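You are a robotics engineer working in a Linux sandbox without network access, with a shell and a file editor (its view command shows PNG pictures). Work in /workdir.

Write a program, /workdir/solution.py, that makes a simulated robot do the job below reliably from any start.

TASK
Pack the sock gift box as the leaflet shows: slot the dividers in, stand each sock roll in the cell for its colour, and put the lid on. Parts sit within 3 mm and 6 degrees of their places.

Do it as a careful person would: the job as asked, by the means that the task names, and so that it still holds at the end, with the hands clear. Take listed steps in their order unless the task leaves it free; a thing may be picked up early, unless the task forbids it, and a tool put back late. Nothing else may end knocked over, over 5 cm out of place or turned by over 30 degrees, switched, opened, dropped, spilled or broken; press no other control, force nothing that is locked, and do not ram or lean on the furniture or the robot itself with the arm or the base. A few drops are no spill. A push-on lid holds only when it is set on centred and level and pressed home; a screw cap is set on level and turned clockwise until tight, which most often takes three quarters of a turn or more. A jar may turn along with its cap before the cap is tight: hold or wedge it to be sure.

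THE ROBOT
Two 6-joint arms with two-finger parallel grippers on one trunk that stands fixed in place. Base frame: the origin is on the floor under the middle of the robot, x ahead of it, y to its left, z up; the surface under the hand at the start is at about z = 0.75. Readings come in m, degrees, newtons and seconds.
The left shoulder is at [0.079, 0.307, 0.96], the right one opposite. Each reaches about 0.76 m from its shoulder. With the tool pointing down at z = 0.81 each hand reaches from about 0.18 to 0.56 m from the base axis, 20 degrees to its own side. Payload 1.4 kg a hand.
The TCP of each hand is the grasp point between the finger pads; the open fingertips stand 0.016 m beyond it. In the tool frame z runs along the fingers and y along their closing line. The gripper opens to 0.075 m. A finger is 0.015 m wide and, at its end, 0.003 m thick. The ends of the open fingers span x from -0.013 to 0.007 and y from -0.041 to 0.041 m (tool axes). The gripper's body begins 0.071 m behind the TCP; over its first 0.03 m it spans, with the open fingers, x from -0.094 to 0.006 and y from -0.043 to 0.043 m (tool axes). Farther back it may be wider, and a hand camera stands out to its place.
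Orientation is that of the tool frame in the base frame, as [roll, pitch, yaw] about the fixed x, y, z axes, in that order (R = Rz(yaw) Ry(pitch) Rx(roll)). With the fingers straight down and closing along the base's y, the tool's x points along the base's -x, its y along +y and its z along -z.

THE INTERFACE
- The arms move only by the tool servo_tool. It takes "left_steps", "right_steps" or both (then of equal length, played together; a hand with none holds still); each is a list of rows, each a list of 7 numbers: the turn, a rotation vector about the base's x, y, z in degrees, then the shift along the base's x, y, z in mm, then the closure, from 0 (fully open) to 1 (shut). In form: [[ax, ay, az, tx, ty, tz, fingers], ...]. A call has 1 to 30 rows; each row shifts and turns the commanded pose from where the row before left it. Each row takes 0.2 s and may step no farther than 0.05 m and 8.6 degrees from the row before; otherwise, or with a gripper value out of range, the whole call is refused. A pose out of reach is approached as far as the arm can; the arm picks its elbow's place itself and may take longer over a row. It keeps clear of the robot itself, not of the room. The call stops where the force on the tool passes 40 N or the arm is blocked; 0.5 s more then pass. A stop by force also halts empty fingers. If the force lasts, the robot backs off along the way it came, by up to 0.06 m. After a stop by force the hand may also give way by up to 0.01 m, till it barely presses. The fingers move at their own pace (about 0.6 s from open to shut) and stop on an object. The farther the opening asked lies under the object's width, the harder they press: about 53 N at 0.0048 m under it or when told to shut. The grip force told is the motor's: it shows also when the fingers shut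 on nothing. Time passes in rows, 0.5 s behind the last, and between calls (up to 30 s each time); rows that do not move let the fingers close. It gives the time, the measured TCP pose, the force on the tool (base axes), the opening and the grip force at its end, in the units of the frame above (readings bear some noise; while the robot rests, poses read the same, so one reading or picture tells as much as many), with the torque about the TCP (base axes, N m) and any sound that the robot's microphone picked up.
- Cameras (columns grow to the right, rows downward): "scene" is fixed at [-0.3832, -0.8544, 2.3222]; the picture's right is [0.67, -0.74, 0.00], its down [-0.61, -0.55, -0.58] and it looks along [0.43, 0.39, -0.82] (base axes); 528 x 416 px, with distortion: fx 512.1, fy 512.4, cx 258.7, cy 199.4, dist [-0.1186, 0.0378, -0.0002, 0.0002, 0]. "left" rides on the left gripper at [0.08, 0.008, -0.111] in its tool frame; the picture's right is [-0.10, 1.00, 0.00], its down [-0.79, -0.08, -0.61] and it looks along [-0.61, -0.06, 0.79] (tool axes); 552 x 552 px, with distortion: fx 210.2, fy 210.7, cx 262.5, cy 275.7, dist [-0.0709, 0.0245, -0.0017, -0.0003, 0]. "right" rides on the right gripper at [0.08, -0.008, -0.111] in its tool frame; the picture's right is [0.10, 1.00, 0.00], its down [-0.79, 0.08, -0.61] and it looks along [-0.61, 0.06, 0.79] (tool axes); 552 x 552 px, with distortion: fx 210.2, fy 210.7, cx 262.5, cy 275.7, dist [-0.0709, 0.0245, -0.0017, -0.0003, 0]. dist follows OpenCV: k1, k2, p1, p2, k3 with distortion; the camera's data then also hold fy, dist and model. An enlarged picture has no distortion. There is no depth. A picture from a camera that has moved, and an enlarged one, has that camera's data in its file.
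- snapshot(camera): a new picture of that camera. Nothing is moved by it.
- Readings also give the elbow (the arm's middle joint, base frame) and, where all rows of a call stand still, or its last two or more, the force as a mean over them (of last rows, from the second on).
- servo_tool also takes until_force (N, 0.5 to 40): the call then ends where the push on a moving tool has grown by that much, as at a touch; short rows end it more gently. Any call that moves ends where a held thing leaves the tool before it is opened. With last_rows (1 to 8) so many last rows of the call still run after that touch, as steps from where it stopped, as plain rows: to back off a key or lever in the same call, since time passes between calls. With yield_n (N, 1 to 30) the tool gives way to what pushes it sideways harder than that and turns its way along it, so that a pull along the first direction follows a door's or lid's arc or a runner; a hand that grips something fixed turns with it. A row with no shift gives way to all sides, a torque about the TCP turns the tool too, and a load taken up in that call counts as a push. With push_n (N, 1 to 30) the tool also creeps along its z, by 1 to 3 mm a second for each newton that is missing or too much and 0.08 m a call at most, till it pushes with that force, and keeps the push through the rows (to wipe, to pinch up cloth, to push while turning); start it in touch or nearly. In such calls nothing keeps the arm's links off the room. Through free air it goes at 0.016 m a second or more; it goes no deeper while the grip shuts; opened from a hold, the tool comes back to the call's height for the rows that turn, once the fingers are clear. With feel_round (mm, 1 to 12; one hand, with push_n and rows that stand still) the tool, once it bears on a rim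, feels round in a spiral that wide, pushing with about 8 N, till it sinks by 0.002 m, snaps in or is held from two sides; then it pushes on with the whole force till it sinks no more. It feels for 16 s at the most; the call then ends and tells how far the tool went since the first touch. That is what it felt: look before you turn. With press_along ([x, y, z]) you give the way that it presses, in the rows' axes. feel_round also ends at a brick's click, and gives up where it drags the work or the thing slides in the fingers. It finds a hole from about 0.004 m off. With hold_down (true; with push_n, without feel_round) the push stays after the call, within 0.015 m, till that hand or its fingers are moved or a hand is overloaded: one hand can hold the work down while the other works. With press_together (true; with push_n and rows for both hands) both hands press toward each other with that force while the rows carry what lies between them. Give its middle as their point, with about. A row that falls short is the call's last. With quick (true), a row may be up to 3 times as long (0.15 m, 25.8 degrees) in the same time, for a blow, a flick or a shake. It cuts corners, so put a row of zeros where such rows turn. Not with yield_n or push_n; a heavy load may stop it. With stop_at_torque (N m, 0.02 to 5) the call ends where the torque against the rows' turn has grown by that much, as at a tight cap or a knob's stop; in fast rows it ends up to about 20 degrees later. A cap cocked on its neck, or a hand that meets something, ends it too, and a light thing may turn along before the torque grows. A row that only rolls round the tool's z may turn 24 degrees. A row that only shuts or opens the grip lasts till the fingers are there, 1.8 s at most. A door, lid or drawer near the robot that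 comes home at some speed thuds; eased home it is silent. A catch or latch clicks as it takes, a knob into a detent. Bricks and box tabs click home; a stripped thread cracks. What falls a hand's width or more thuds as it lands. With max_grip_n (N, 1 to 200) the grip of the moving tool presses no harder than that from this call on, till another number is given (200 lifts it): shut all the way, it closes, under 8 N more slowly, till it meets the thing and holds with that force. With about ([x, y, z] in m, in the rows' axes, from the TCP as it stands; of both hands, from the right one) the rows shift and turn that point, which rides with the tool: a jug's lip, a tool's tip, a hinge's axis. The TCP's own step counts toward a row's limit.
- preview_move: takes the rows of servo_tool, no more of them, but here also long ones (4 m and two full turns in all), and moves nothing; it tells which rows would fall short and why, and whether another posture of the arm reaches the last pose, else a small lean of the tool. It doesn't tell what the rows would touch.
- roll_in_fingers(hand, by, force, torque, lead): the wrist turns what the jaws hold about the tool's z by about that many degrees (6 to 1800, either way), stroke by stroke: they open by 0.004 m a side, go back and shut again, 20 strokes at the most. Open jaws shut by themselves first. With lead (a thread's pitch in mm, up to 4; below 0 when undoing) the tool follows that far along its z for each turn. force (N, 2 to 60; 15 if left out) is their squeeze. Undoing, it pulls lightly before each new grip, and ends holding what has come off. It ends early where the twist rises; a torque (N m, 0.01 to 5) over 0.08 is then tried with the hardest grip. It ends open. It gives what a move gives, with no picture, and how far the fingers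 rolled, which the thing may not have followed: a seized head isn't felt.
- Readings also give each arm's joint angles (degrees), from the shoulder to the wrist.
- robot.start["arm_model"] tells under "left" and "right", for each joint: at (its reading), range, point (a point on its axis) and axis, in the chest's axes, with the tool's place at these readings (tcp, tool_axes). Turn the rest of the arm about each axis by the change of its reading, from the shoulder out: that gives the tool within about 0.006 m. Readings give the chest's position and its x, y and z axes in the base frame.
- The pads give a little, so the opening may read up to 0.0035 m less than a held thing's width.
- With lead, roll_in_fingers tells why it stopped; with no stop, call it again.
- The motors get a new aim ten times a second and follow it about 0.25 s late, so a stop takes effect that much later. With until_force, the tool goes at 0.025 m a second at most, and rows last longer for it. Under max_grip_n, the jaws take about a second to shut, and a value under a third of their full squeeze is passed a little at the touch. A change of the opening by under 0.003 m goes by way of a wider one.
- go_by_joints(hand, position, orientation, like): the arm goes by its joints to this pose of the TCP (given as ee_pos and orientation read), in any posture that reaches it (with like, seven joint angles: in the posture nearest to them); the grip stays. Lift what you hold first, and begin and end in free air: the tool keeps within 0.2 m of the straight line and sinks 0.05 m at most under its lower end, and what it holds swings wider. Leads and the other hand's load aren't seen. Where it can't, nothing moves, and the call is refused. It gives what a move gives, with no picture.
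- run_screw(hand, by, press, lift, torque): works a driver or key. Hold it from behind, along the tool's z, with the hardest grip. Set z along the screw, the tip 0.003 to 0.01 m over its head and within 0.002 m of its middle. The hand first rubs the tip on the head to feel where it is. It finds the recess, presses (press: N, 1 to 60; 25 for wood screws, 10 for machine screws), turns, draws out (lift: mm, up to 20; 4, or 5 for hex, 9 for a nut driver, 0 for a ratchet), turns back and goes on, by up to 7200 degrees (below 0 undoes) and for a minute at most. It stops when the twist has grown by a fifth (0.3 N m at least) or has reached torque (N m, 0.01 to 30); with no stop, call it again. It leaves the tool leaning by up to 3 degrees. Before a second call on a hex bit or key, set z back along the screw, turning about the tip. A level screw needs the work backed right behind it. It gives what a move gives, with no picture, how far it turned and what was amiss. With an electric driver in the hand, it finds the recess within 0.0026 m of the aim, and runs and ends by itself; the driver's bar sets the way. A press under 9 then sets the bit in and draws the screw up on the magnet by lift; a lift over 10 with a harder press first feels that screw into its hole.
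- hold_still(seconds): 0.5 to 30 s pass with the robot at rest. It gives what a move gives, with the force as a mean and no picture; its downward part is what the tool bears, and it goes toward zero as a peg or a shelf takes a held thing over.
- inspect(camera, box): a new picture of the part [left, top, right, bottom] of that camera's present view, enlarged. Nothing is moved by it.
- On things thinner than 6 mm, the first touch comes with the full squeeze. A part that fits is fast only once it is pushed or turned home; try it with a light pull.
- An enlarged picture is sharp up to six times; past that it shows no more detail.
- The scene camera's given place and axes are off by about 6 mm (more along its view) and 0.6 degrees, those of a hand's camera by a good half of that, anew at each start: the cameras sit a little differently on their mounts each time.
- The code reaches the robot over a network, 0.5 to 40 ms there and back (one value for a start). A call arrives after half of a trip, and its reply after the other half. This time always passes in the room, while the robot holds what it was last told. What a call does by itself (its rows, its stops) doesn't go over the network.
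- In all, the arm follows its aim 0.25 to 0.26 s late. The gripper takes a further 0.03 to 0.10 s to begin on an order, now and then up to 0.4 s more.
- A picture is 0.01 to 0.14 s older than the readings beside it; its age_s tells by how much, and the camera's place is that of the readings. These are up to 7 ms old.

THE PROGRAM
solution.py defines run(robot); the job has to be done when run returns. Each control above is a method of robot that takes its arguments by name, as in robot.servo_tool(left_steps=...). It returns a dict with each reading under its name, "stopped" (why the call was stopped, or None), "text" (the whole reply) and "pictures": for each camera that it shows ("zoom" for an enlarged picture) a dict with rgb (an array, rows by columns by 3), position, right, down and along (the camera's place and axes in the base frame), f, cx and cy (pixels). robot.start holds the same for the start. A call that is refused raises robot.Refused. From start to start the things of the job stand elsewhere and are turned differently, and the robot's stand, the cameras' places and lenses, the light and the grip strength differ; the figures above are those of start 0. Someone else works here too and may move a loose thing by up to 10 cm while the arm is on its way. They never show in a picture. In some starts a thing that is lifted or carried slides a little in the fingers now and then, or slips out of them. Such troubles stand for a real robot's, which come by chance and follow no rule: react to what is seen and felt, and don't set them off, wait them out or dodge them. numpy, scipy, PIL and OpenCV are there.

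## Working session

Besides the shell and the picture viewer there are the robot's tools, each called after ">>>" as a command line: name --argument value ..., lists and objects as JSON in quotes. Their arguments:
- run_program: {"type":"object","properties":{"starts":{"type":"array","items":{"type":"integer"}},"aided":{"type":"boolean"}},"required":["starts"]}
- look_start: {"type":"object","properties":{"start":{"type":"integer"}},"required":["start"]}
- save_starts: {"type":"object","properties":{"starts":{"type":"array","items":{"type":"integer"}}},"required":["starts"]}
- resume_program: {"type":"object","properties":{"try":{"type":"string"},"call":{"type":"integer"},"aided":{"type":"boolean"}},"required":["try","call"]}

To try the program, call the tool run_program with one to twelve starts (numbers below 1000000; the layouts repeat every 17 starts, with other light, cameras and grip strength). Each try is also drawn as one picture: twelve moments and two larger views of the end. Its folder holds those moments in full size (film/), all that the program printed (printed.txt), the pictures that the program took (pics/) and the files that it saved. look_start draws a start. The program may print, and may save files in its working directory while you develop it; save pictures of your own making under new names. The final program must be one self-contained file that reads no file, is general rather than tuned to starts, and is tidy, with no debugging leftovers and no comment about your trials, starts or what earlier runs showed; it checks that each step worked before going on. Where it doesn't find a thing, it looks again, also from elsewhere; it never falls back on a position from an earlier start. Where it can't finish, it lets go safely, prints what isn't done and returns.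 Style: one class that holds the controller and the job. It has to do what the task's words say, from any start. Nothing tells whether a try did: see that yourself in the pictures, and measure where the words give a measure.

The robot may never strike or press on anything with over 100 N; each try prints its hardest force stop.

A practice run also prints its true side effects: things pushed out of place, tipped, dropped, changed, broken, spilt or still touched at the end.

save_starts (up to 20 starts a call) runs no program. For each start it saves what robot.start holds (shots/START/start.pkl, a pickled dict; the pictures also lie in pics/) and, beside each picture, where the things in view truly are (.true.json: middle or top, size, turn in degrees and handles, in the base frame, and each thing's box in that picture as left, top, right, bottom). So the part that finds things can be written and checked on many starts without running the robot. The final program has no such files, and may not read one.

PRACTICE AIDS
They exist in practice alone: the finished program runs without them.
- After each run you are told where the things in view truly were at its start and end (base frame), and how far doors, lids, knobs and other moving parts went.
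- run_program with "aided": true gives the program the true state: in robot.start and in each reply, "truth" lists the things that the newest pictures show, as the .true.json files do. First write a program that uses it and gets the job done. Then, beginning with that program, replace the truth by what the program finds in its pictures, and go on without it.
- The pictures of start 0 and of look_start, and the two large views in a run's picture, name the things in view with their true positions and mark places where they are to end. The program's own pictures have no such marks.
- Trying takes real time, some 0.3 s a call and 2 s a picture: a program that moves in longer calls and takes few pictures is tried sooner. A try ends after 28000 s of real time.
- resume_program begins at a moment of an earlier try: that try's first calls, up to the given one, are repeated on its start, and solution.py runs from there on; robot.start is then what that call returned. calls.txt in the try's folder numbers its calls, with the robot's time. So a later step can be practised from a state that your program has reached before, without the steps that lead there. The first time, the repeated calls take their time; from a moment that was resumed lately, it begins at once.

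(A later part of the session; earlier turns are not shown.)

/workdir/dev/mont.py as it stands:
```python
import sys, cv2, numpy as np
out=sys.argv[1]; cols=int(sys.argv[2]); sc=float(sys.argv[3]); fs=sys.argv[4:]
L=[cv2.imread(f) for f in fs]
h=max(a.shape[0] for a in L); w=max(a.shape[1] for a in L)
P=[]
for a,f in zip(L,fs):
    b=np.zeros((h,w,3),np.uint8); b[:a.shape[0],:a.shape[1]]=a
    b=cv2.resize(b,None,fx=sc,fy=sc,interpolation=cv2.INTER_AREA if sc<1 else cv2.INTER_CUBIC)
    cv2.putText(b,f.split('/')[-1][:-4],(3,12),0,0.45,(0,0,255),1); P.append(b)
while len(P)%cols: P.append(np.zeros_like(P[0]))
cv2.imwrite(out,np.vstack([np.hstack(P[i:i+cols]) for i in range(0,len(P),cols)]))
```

View /workdir/dev/a.png

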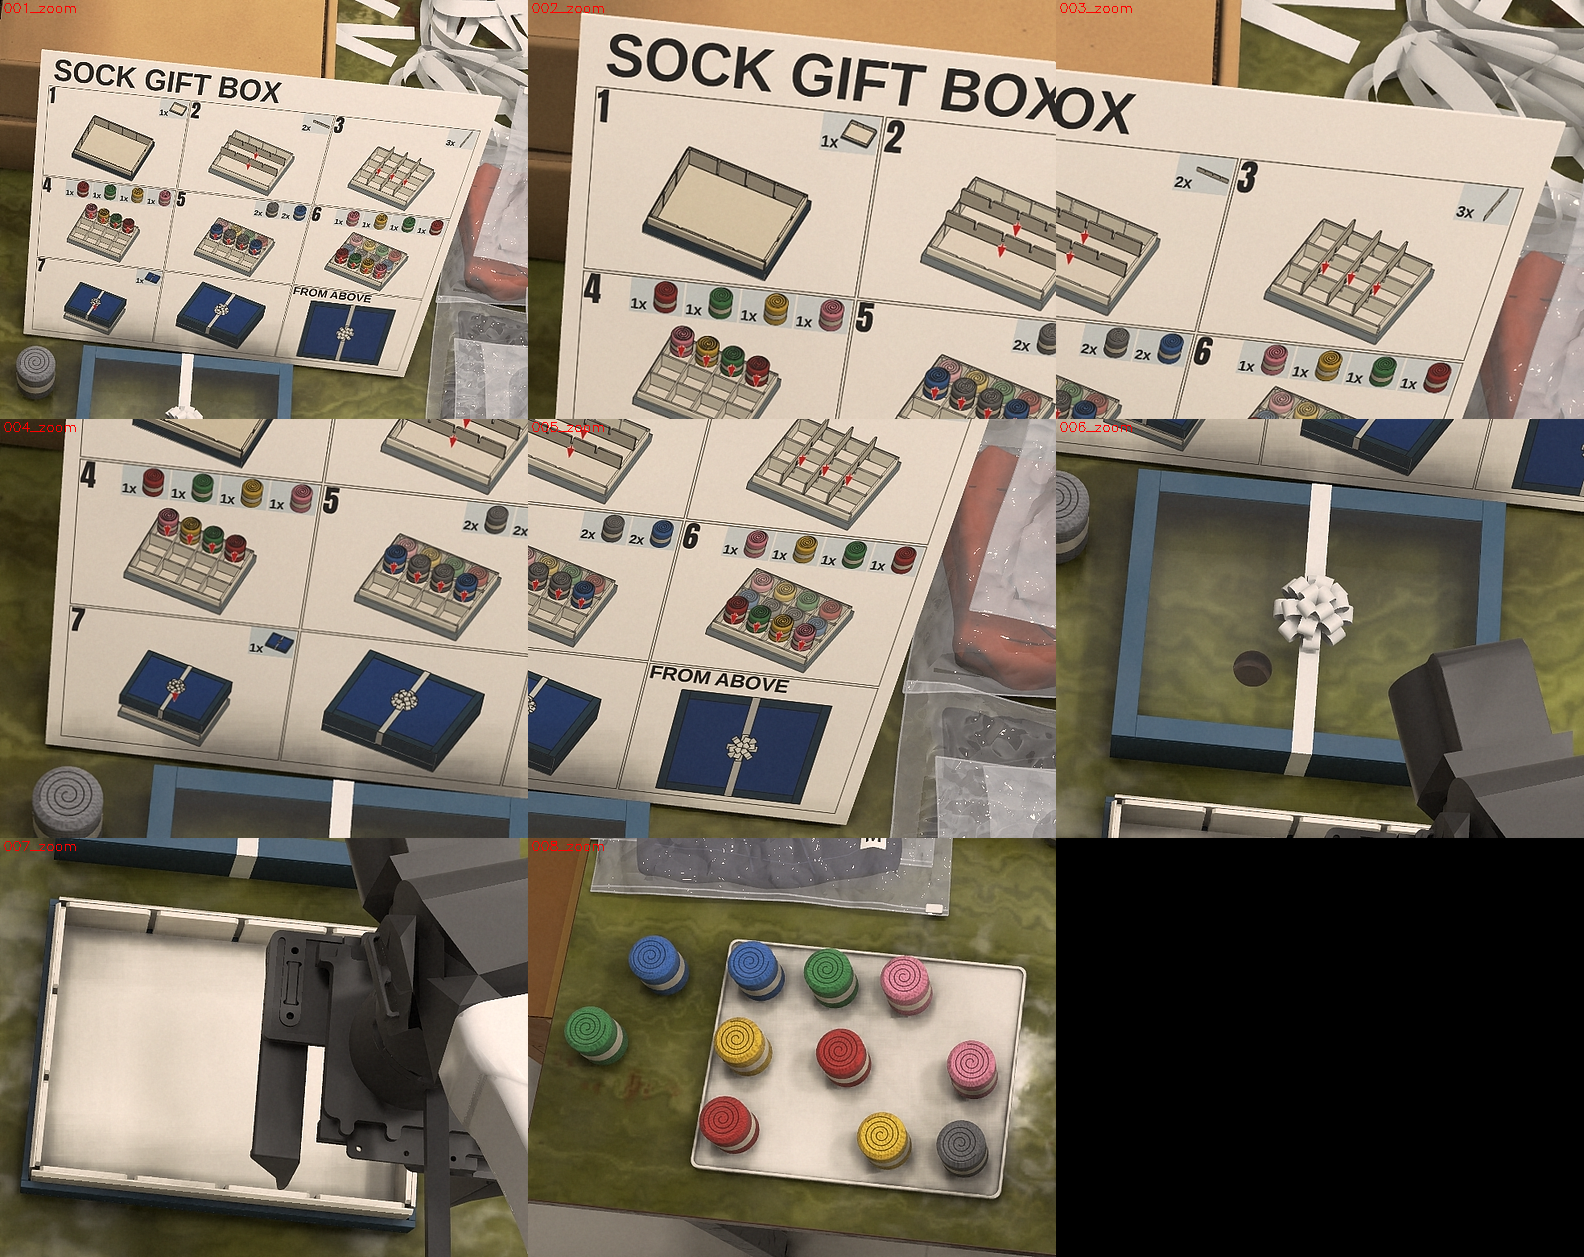

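```bash
cd /workdir; cat > dev/kin.py <<'E'
import numpy as np
from scipy.spatial.transform import Rotation as Rot
def rv(v): return Rot.from_rotvec(np.radians(v)).as_matrix()
def rod(a,t):
    K=np.array([[0,-a[2],a[1]],[a[2],0,-a[0]],[-a[1],a[0],0]])
    return np.eye(3)+np.sin(t)*K+(1-np.cos(t))*K@K
DOWN=np.diag([-1.,1,-1])
class Arm:
    def __init__(s,start,side):
        m=start['arm_model'][side]; k=[0,1,3,4,5,6]
        C=np.array(start['chest axes']).T; c=np.array(start['chest position'])
        s.at=np.radians(m['at'])[k]; s.lim=np.radians(m['range'])[k]
        s.pt=np.array(m['point'])[k]@C.T+c; s.ax=np.array(m['axis'])[k]@C.T; s.ax/=np.linalg.norm(s.ax,axis=1)[:,None]
        s.tcp=C@np.array(m['tcp'])+c; s.R=Rot.from_matrix(C@np.array(m['tool_axes']).T).as_matrix()
    def fk(s,q,full=False):
        R=np.eye(3); t=np.zeros(3); P=[];A=[]
        for i in range(6):
            P.append(R@s.pt[i]+t); A.append(R@s.ax[i])
            Q=rod(s.ax[i],q[i]-s.at[i]); t=t+R@(s.pt[i]-Q@s.pt[i]); R=R@Q
        p=R@s.tcp+t; R=R@s.R
        if full:
            P=np.array(P);A=np.array(A)
            return p,R,np.vstack([np.cross(A,p-P).T,A.T]),P
        return p,R
    def ik(s,p,R,q=None,margin=2):
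        if q is None:
            q=s.at.copy(); d=p-s.pt[0]; az=np.arctan2(d[1],d[0]); q[0]=az*s.ax[0][2]; q[1:]=np.radians([40,70,50,90,0])
        lo=s.lim[:,0]+np.radians(margin); hi=s.lim[:,1]-np.radians(margin)
        for it in range(60):
            a,B,J,_=s.fk(q,True)
            e=np.r_[p-a,0.2*Rot.from_matrix(R@B.T).as_rotvec()]
            if np.linalg.norm(e)<1e-4: break
            J=J*np.array([1,1,1,.2,.2,.2])[:,None]
            d=np.linalg.solve(J.T@J+1e-4*np.eye(6),J.T@e)
            d*=min(1,0.4/np.abs(d).max())
            q=np.clip(q+d,lo,hi)
        return q,np.linalg.norm(e)
E
cat > dev/reach.py <<'E'
import pickle; from kin import *
st=pickle.load(open('../shots/0/start.pkl','rb'))
A=Arm(st,'right')
np.set_printoptions(precision=3,suppress=True)
print(A.fk(np.radians([0,0,90,0,90,0]),True)[3], A.fk(np.radians([0,0,90,0,90,0])))
for z in (0.79,0.83,0.87):
  for yaw in (0,45,90):
    out=[]
    for tilt in (0,10,20,30,40,50,60,70,80):
        R=rv([0,-tilt,0])@rv([0,0,yaw])@DOWN
        ok=[r for r in np.arange(0.1,0.8,0.005) if A.ik(np.array([0.06+r,-0.3,z]),R)[1]<5e-4]
        out.append(f'{tilt}:{min(ok):.2f}-{max(ok):.3f}' if ok else '-')
    print(z,yaw,*out)
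E
cd dev; time python3 reach.py
```

```text
[[ 0.06  -0.3    0.919]
 [ 0.08  -0.3    0.96 ]
 [ 0.08  -0.3    1.224]
 [ 0.325 -0.3    1.284]
 [ 0.399 -0.3    1.324]
 [ 0.434 -0.3    1.284]] (array([ 0.565, -0.3  ,  1.24 ]), array([[ 0.,  0.,  1.],
       [ 0.,  1., -0.],
       [-1.,  0.,  0.]]))
0.79 0 0:0.10-0.485 10:0.10-0.530 20:0.13-0.570 30:0.18-0.615 40:0.23-0.655 50:0.27-0.690 60:0.30-0.720 70:0.39-0.745 80:0.49-0.755
0.79 45 0:0.10-0.500 10:0.10-0.540 20:0.14-0.580 30:0.19-0.625 40:0.24-0.665 50:0.28-0.700 60:0.31-0.725 70:0.12-0.745 80:0.15-0.755
0.79 90 0:0.10-0.530 10:0.12-0.570 20:0.17-0.610 30:0.22-0.650 40:0.26-0.685 50:0.29-0.715 60:0.10-0.740 70:0.10-0.750 80:0.10-0.755
0.83 0 0:0.10-0.475 10:0.10-0.520 20:0.10-0.565 30:0.10-0.605 40:0.19-0.650 50:0.25-0.685 60:0.30-0.720 70:0.33-0.745 80:0.45-0.760
0.83 45 0:0.10-0.490 10:0.10-0.530 20:0.10-0.575 30:0.10-0.620 40:0.21-0.660 50:0.27-0.695 60:0.31-0.725 70:0.35-0.750 80:0.47-0.760
0.83 90 0:0.10-0.520 10:0.10-0.565 20:0.10-0.605 30:0.18-0.645 40:0.25-0.685 50:0.29-0.715 60:0.10-0.740 70:0.10-0.755 80:0.13-0.760
0.87 0 0:0.10-0.465 10:0.10-0.510 20:0.10-0.555 30:0.10-0.595 40:0.11-0.640 50:0.16-0.680 60:0.28-0.715 70:0.32-0.745 80:0.39-0.765
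0.87 45 0:0.10-0.475 10:0.10-0.520 20:0.10-0.565 30:0.10-0.610 40:0.10-0.650 50:0.10-0.690 60:0.10-0.725 70:0.12-0.750 80:0.41-0.765
0.87 90 0:0.10-0.505 10:0.10-0.555 20:0.10-0.595 30:0.10-0.640 40:0.10-0.680 50:0.10-0.715 60:0.10-0.740 70:0.10-0.760 80:0.10-0.765
real	0m49.225s
user	0m48.861s
sys	0m0.032s
```

```bash
cd /workdir; cat > dev/base.py <<'E'
import numpy as np, time, pickle, cv2
from kin import *
np.set_printoptions(precision=4,suppress=True,linewidth=160)
class B:
    def __init__(s,robot):
        s.robot=robot; s.r=robot.start; s.n=0
        s.cmd={h:s.pose(h) for h in ('left','right')}; s.g={'left':0,'right':0}
    def pose(s,h):
        return np.array(s.r[h+'_ee_pos']),Rot.from_euler('xyz',s.r[h+'_orientation'],degrees=True).as_matrix()
    def go(s,h,p=None,R=None,g=None,step=30,hold=1,**kw):
        p0,R0=s.cmd[h]; p=p0 if p is None else np.array(p); R=R0 if R is None else R
        if g is not None: s.g[h]=g
        w=np.degrees(Rot.from_matrix(R@R0.T).as_rotvec()); d=(p-p0)*1000
        n=int(max(1,np.ceil(np.linalg.norm(d)/step),np.ceil(np.linalg.norm(w)/8)))
        rows=[[*map(float,w/n),*map(float,d/n),s.g[h]]]*n+[[0]*6+[s.g[h]]]*hold
        t=time.time()
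        s.r=s.robot.servo_tool(**{h+'_steps':rows},**kw); s.cmd[h]=(p,R)
        a,Q=s.pose(h)
        print(h,'cmd',p,'err',(a-p)*1000,np.degrees(Rot.from_matrix(Q@R.T).as_rotvec()).round(1),'F',s.r[h+'_force'],'op',s.r[h+'_opening'],s.r['stopped'],list(s.r.get('pictures',{})),'t',s.r['clock'],round(time.time()-t,2))
    def pic(s,cam,box=None,tag=''):
        t=time.time()
        r=s.robot.snapshot(camera=cam) if box is None else s.robot.inspect(camera=cam,box=[int(b) for b in box])
        p=r['pictures']['zoom' if box is not None else cam]; s.n+=1
        d=dict(p); d['reading']={k:v for k,v in s.r.items() if k not in('pictures','text')}; d['truth']=r.get('truth'); d['cam']=cam
        pickle.dump(d,open(f'p{s.n:03d}{tag}.pkl','wb')); print('pic',s.n,tag,p['rgb'].shape,p['f'],round(time.time()-t,2),list(r) if s.n==1 else '')
        return p
E
cat > solution.py <<'E'
import sys; sys.path.insert(0,'/workdir/dev')
from base import *
def run(robot):
    b=B(robot); h='right'
    bx,by=0.44,-0.15
    b.go(h)
    print(b.r['text'])
    b.go(h,[bx+0.03,by,0.88],DOWN)
    b.pic(h); b.pic(h,[130,20,400,290]); b.pic(h,[200,60,320,180]); b.pic(h,[110,100,230,220])
    p=np.array([bx+0.03,by,0.88])
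    for ax in range(3):
        for d in [1,1,1,1,1,1,1,1,-1,-1,-1,-1,-1,-1,-1,-1,-1,-1,-1,-1]:
            p=p.copy(); p[ax]+=d*0.001; b.go(h,p)
    b.go(h,g=1,hold=4); b.pic(h); b.pic(h,[210,200,330,320]); b.go(h,g=0,hold=4)
    R=rv([0,0,90])@DOWN
    b.go(h,[bx,by,0.88],R); b.pic(h)
    b.go(h,[bx+0.05,by-0.315,0.86],R); b.pic(h); b.pic(h,[150,60,390,300])
    b.pic('scene',[262,170,362,245]); b.pic('scene',[262,110,362,185])
    b.go(h,[bx+0.05,by-0.315,0.86],DOWN); b.pic(h)
    b.go(h,[bx-0.09,by-0.315,0.86],rv([0,-25,0])@DOWN); b.pic(h); b.pic(h,[130,60,400,300])
    b.go(h,[bx+0.0,by-0.315,0.86],rv([0,-25,0])@DOWN); b.pic(h,[130,60,400,300])
    b.go(h,[bx+0.0,by,0.88],rv([0,-25,0])@DOWN); b.pic(h,[130,40,400,300])
    b.pic('scene',[360,180,455,262])
    b.go(h,[bx+0.13,by,0.88],rv([0,-40,0])@DOWN); b.pic(h); b.pic(h,[190,130,340,280])
E
```

```text
(no output)
```

>>> run_program --starts '[8]' --aided true

```text
start 8: the program ran to its end; ended at 82 s after 90 calls; force stops 0; side effects: none; picture: runs/004_start8/film.png
truly, at the start (base frame, m): gift box middle [0.44, -0.15, 0.771], turned -90.0 degrees; long divider middle [0.49, -0.465, 0.772], turned -90.0 degrees; long divider middle [0.53, -0.465, 0.772], turned -90.0 degrees; short divider middle [0.37, -0.465, 0.772], turned -90.0 degrees; short divider middle [0.41, -0.465, 0.772], turned -90.0 degrees; short divider middle [0.45, -0.465, 0.772], turned -90.0 degrees; pink sock roll middle [0.45, 0.063, 0.78], turned -90.0 degrees; yellow sock roll middle [0.379, 0.131, 0.78], turned -53.0 degrees; green sock roll middle [0.521, 0.199, 0.78], turned -16.0 degrees; red sock roll middle [0.379, 0.267, 0.78], turned 21.0 degrees; blue sock roll middle [0.519, 0.356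, 0.776], turned 92.0 degrees; grey sock roll middle [0.701, 0.01, 0.776], turned 2.0 degrees; grey sock roll middle [0.379, 0.063, 0.78], turned 132.0 degrees; blue sock roll middle [0.521, 0.267, 0.78], turned 169.0 degrees; red sock roll middle [0.449, 0.177, 0.78], turned -104.0 degrees; green sock roll middle [0.448, 0.4, 0.776], turned 178.0 degrees
truly, at the end (base frame, m): gift box middle [0.44, -0.15, 0.771], turned -90.0 degrees; long divider middle [0.49, -0.465, 0.772], turned -90.0 degrees; long divider middle [0.53, -0.465, 0.772], turned -90.0 degrees; short divider middle [0.37, -0.465, 0.772], turned -90.0 degrees; short divider middle [0.41, -0.465, 0.772], turned -90.0 degrees; short divider middle [0.45, -0.465, 0.772], turned -90.0 degrees; pink sock roll middle [0.45, 0.063, 0.78], turned -90.0 degrees; yellow sock roll middle [0.379, 0.131, 0.78], turned -53.0 degrees; green sock roll middle [0.521, 0.199, 0.78], turned -16.0 degrees; red sock roll middle [0.379, 0.267, 0.78], turned 21.0 degrees; blue sock roll middle [0.519, 0.356, 0.776], turned 92.0 degrees; grey sock roll middle [0.701, 0.01, 0.776], turned 2.0 degrees; grey sock roll middle [0.379, 0.063, 0.78], turned 132.0 degrees; blue sock roll middle [0.521, 0.267, 0.78], turned 169.0 degrees; red sock roll middle [0.449, 0.177, 0.78], turned -104.0 degrees; green sock roll middle [0.448, 0.4, 0.776], turned 178.0 degrees
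cmd [ 0.466 -0.154  0.883] err [-2.   1.2 -1.4] [-0.1  0.5  0. ] F [0.8, -0.5, 0.1] op 0.075 None [] t 53.4 0.54
right cmd [ 0.466 -0.154  0.882] err [-1.3  1.4 -0.3] [-0.1  0.4  0. ] F [1.1, 1.5, 0.0] op 0.075 None [] t 54.3 0.47
right cmd [ 0.466 -0.154  0.881] err [-1.3  1.3 -0.2] [-0.1  0.4  0. ] F [0.4, 0.7, 0.4] op 0.075 None [] t 55.2 0.5
right cmd [ 0.466 -0.154  0.88 ] err [-1.   1.6 -0.2] [ 0.   0.3 -0. ] F [0.8, 0.6, -0.4] op 0.075 None [] t 56.2 0.66
right cmd [ 0.466 -0.154  0.879] err [-0.3  1.7  0.4] [ 0.   0.1 -0. ] F [2.1, 0.6, 0.8] op 0.075 None [] t 57.2 0.8
right cmd [ 0.466 -0.154  0.878] err [-0.7  1.3  0.3] [-0.   0.3 -0. ] F [1.4, 0.9, 0.7] op 0.075 None [] t 58.2 0.45
right cmd [ 0.466 -0.154  0.877] err [-1.6  1.2 -0.8] [-0.1  0.4  0. ] F [1.3, 0.2, 0.7] op 0.075 None [] t 59.1 0.48
right cmd [ 0.466 -0.154  0.876] err [-1.6  1.1 -0.6] [-0.1  0.4  0. ] F [1.1, 0.9, 0.4] op 0.075 None [] t 60.1 0.52
right cmd [ 0.466 -0.154  0.876] err [-0.9  1.1 -1.1] [0.  0.2 0. ] F [-0.7, 1.0, 0.1] op 0.0 None [] t 62.2 1.34
pic 5  (552, 552, 3) 210.2 1.15 
pic 6  (552, 552, 3) 954.2 0.68 
right cmd [ 0.466 -0.154  0.876] err [-0.9  0.9 -1. ] [0.  0.1 0. ] F [-1.0, 1.0, -0.3] op 0.075 None [] t 64.3 1.37
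right cmd [ 0.44 -0.15  0.88] err [-1.1 -1.4 -2.6] [-0.1  0.3 -0.8] F [1.5, 0.0, 0.4] op 0.075 None [] t 67.4 2.38
pic 7  (552, 552, 3) 210.2 1.47 
right cmd [ 0.49  -0.465  0.86 ] err [-1.6 -0.   1.5] [-0.6 -0.3 -0.4] F [-1.6, 0.5, 0.3] op 0.075 None [] t 70.4 2.15
pic 8  (552, 552, 3) 210.2 1.06 
pic 9  (552, 552, 3) 460.5 0.86 
pic 10  (419, 528, 3) 1967.4 0.58 
pic 11  (419, 528, 3) 1956.8 0.68 
right cmd [ 0.49  -0.465  0.86 ] err [0.2 0.9 1.6] [-0.2 -0.4  0.5] F [-1.4, 1.2, 0.2] op 0.075 None [] t 73.7 2.56
pic 12  (552, 552, 3) 210.2 1.16 
right cmd [ 0.35  -0.465  0.86 ] err [-1.2 -0.  -2.2] [-0.1  0.4 -0.1] F [2.7, -0.7, 0.6] op 0.075 None [] t 75.5 1.27
pic 13  (552, 552, 3) 210.2 1.45 
pic 14  (552, 552, 3) 409.5 0.97 
right cmd [ 0.44  -0.465  0.86 ] err [-2.3 -0.5 -0.1] [-0.1 -0.3  0.2] F [-1.0, 1.0, 0.2] op 0.075 None [] t 77.1 1.01
pic 15  (552, 552, 3) 409.5 0.82 
right cmd [ 0.44 -0.15  0.88] err [-1.5 -1.   0.1] [ 0.2 -0.1  0.2] F [-1.4, -0.8, -0.2] op 0.075 None [] t 80.1 2.38
pic 16  (552, 552, 3) 410.8 0.97 
pic 17  (419, 528, 3) 1860.3 0.48 
right cmd [ 0.57 -0.15  0.88] err [-4.   1.6  0.8] [ 0.2  0.2 -0.2] F [-1.2, -0.2, -0.1] op 0.075 None [] t 82.0 1.2
pic 18  (552, 552, 3) 210.2 0.86 
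pic 19  (552, 552, 3) 747.8 0.72
```

```bash
cd /workdir; head -82 runs/004_start8/printed.txt | cut -c1-400 | sed 's/ op 0.075 None \[\].*//; s/right cmd//'; ls runs/004_start8/pics/*.png | xargs -n1 basename | tr '\n' ' '; P=runs/004_start8/pics; python3 dev/mont.py dev/a.png 3 1 $(ls $P/*.png | tail -n +4 | head -9);  python3 dev/mont.py dev/b.png 3 1 $(ls $P/*.png | tail -n +13 | grep -v 012)
```

```text
 [ 0.3395 -0.2009  0.9714] err [ 0.1 -0.1  0. ] [-0.   0.  -0.1] F [-0.6, -0.5, -1.0]
clock: 1.0
left_ee_pos: [0.2769, 0.4464, 0.97]
left_orientation: [179.1, 0.0, -179.8]
left_force: [0.2, 0.6, 0.3]
left_mean force: [0.05, -0.33, -0.22]
left_torque: [-0.02, 0.02, 0.0]
left_opening: 0.075
left_grip_force: 0.0
left_joint angles: [-28.9, 5.6, 0.0, 101.1, 73.0, 90.8, -28.7]
left_elbow: [0.1001, 0.3219, 1.2231]
right_ee_pos: [0.3396, -0.201, 0.9714]
right_orientation: [179.7, 0.0, 180.0]
right_force: [-0.6, -0.5, -1.0]
right_mean force: [0.05, -0.28, -0.19]
right_torque: [-0.03, -0.02, -0.01]
right_opening: 0.075
right_grip_force: 0.1
right_joint angles: [16.9, 14.4, 0.0, 90.3, 75.2, 89.7, 16.8]
right_elbow: [0.142, -0.275, 1.2161]
right joints allow a turn about the tool's z of: [100.0, -140.0]
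chest position: [0.0, 0.0, 0.9599]
chest axes: [[1.0, 0.0, 0.0], [0.0, 1.0, 0.0], [0.0, 0.0, 1.0]]
 [ 0.47 -0.15  0.88] err [-0.4 -1.3  1.5] [ 0.3 -0.3  0.1] F [-5.0, -2.4, -0.7]
pic 1  (552, 552, 3) 210.2 1.04 ['stopped', 'text', 'taken', 'truth', 'pictures']
pic 2  (552, 552, 3) 411.8 0.7 
pic 3  (552, 552, 3) 901.6 0.51 
pic 4  (552, 552, 3) 908.5 0.5 
 [ 0.471 -0.15   0.88 ] err [ 0.3 -0.8  2. ] [ 0.1 -0.2  0.1] F [-1.7, -2.1, -0.3]
 [ 0.472 -0.15   0.88 ] err [ 0.1 -0.5  1.5] [ 0.2 -0.2  0.1] F [-1.8, -1.2, 0.0]
 [ 0.473 -0.15   0.88 ] err [ 0.5 -0.2  2.1] [ 0.2 -0.2  0.1] F [-1.3, -0.8, 0.8]
 [ 0.474 -0.15   0.88 ] err [0.4 0.  1.9] [ 0.2 -0.3  0.1] F [-1.7, -1.8, -0.5]
 [ 0.475 -0.15   0.88 ] err [0.1 0.1 1.9] [ 0.2 -0.2  0.1] F [-1.9, -1.0, -0.6]
 [ 0.476 -0.15   0.88 ] err [-0.4  0.1  1.7] [ 0.1 -0.2  0. ] F [-1.8, 0.1, -0.7]
 [ 0.477 -0.15   0.88 ] err [0.  0.5 1.5] [ 0.1 -0.2  0. ] F [-1.5, -1.3, 0.2]
 [ 0.478 -0.15   0.88 ] err [-1.   0.5  1.5] [ 0.1 -0.2  0. ] F [-1.5, -1.2, 0.5]
 [ 0.477 -0.15   0.88 ] err [0.  0.5 1.5] [ 0.1 -0.2  0. ] F [-2.6, -0.6, -0.4]
 [ 0.476 -0.15   0.88 ] err [-0.2  0.3 -0.1] [0.1 0.1 0.1] F [2.4, 0.6, 0.3]
 [ 0.475 -0.15   0.88 ] err [ 0.7  0.2 -0.2] [-0.   0.1  0.1] F [1.3, 0.2, -0.8]
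 [ 0.474 -0.15   0.88 ] err [-0.9 -0.4 -2.4] [-0.1  0.5  0.1] F [1.7, 0.8, -0.1]
 [ 0.473 -0.15   0.88 ] err [-0.4 -0.3 -3. ] [-0.1  0.5  0.1] F [1.2, -0.3, 0.4]
 [ 0.472 -0.15   0.88 ] err [-0.4 -0.4 -2.3] [-0.1  0.5  0.1] F [3.5, 1.2, -0.3]
 [ 0.471 -0.15   0.88 ] err [-0.5 -0.4 -2.9] [-0.1  0.6  0.1] F [2.4, 0.9, 1.0]
 [ 0.47 -0.15  0.88] err [-0.5 -0.9 -2.4] [-0.1  0.6  0.1] F [1.9, 0.6, 0.1]
 [ 0.469 -0.15   0.88 ] err [-0.2 -1.1 -1.8] [-0.1  0.6  0.1] F [1.5, -0.3, -0.4]
 [ 0.468 -0.15   0.88 ] err [-0.6 -1.6 -1.9] [-0.1  0.6  0.1] F [1.8, 0.7, 0.4]
 [ 0.467 -0.15   0.88 ] err [-0.7 -1.  -2.4] [-0.1  0.6  0.1] F [1.4, 0.3, -0.1]
 [ 0.466 -0.15   0.88 ] err [-0.4 -1.  -2.3] [-0.1  0.5  0.1] F [1.5, 0.1, 0.7]
 [ 0.466 -0.149  0.88 ] err [-0.6 -0.9 -2. ] [-0.1  0.5  0.1] F [2.1, 1.1, 0.1]
 [ 0.466 -0.148  0.88 ] err [-1.  -0.9 -2.4] [-0.1  0.5  0.1] F [0.7, 0.8, -0.2]
 [ 0.466 -0.147  0.88 ] err [-1.5 -1.2 -2.2] [-0.1  0.6  0.1] F [-0.4, -0.2, -0.4]
 [ 0.466 -0.146  0.88 ] err [-1.6 -1.1 -2.5] [-0.1  0.5  0.1] F [-0.1, 0.4, -0.7]
 [ 0.466 -0.145  0.88 ] err [-1.9 -1.2 -2.3] [-0.1  0.5  0.1] F [0.1, 0.1, -0.1]
 [ 0.466 -0.144  0.88 ] err [-0.5 -0.8 -0.2] [0.1 0.1 0.1] F [4.3, 0.9, -0.1]
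 [ 0.466 -0.143  0.88 ] err [-0.6 -0.9 -0.3] [0.1 0.1 0.2] F [-1.5, -0.9, -0.1]
 [ 0.466 -0.142  0.88 ] err [-1.  -1.1 -0.2] [0.1 0.1 0.2] F [-1.7, 0.0, -0.3]
 [ 0.466 -0.143  0.88 ] err [-0.7 -0.2  0.2] [0.1 0.1 0.1] F [-0.9, -1.4, 0.3]
 [ 0.466 -0.144  0.88 ] err [-0.1  0.2  0.5] [0.1 0.  0.1] F [0.3, 0.1, 0.0]
 [ 0.466 -0.145  0.88 ] err [0.  0.9 0.5] [ 0.1 -0.  -0. ] F [-0.5, -0.4, -0.4]
 [ 0.466 -0.146  0.88 ] err [0.2 1.1 0.2] [ 0.1 -0.  -0. ] F [0.3, 0.7, 0.1]
 [ 0.466 -0.147  0.88 ] err [-1.1  1.5 -0.9] [-0.   0.3  0. ] F [0.4, 1.0, -0.1]
 [ 0.466 -0.148  0.88 ] err [-1.6  1.5 -2.1] [-0.1  0.5  0. ] F [1.5, 1.0, 0.3]
 [ 0.466 -0.149  0.88 ] err [-1.4  1.1 -2.1] [-0.1  0.5  0. ] F [-0.6, 0.9, 0.3]
 [ 0.466 -0.15   0.88 ] err [-1.3  2.2 -2.3] [-0.1  0.5  0. ] F [1.1, 0.5, 0.3]
 [ 0.466 -0.151  0.88 ] err [-1.1  2.2 -2.5] [-0.1  0.5  0. ] F [0.9, 0.3, 0.8]
 [ 0.466 -0.152  0.88 ] err [-1.1  2.  -2.1] [-0.1  0.5  0. ] F [1.3, -0.2, 0.3]
 [ 0.466 -0.153  0.88 ] err [-1.5  1.9 -1.9] [-0.1  0.5  0. ] F [-2.7, -0.8, 0.4]
 [ 0.466 -0.154  0.88 ] err [-1.4  2.1 -1.8] [-0.1  0.5  0. ] F [0.6, 1.3, -0.3]
 [ 0.466 -0.154  0.881] err [-1.5  2.  -2.8] [-0.1  0.5  0. ] F [1.5, 0.3, 0.6]
 [ 0.466 -0.154  0.882] err [-1.6  1.9 -3.7] [-0.1  0.5  0. ] F [0.3, 0.0, -0.2]
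 [ 0.466 -0.154  0.883] err [-2.   1.6 -4.5] [-0.1  0.6  0. ] F [-0.3, 0.4, 0.1]
 [ 0.466 -0.154  0.884] err [-1.5  1.8 -4.5] [-0.1  0.5  0. ] F [0.6, 0.4, -1.0]
 [ 0.466 -0.154  0.885] err [-2.   1.7 -5. ] [-0.1  0.6  0. ] F [0.1, -0.1, -1.0]
 [ 0.466 -0.154  0.886] err [-0.6  1.8 -2.2] [-0.   0.3  0. ] F [3.7, 1.1, -0.3]
 [ 0.466 -0.154  0.887] err [-0.9  2.  -2.8] [-0.   0.3  0. ] F [0.5, 0.6, 0.3]
 [ 0.466 -0.154  0.888] err [-1.2  1.6 -3.6] [-0.1  0.4  0. ] F [0.3, -0.3, -0.7]
 [ 0.466 -0.154  0.887] err [-1.1  1.6 -2.6] [-0.1  0.4  0. ] F [0.2, -0.1, -0.5]
 [ 0.466 -0.154  0.886] err [-1.   1.6 -1.7] [-0.1  0.4  0. ] F [0.8, 1.1, 0.9]
 [ 0.466 -0.154  0.885] err [-0.8  1.6 -0.8] [-0.1  0.4  0. ] F [1.1, 0.4, -0.4]
 [ 0.466 -0.154  0.884] err [-1.8  1.7 -1.5] [-0.1  0.5  0. ] F [1.5, 0.1, 0.3]
 [ 0.466 -0.154  0.883] err [-2.   1.2 -1.4] [-0.1  0.5  0. ] F [0.8, -0.5, 0.1]
 [ 0.466 -0.154  0.882] err [-1.3  1.4 -0.3] [-0.1  0.4  0. ] F [1.1, 1.5, 0.0]
000_left.png 000_right.png 000_scene.png 003_right.png 004_zoom.png 005_zoom.png 006_zoom.png 079_right.png 080_zoom.png 084_right.png 086_right.png 087_zoom.png 088_zoom.png 089_zoom.png 092_right.png 094_right.png 095_zoom.png 097_zoom.png 100_zoom.png 101_zoom.png 103_right.png 104_zoom.png 
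```

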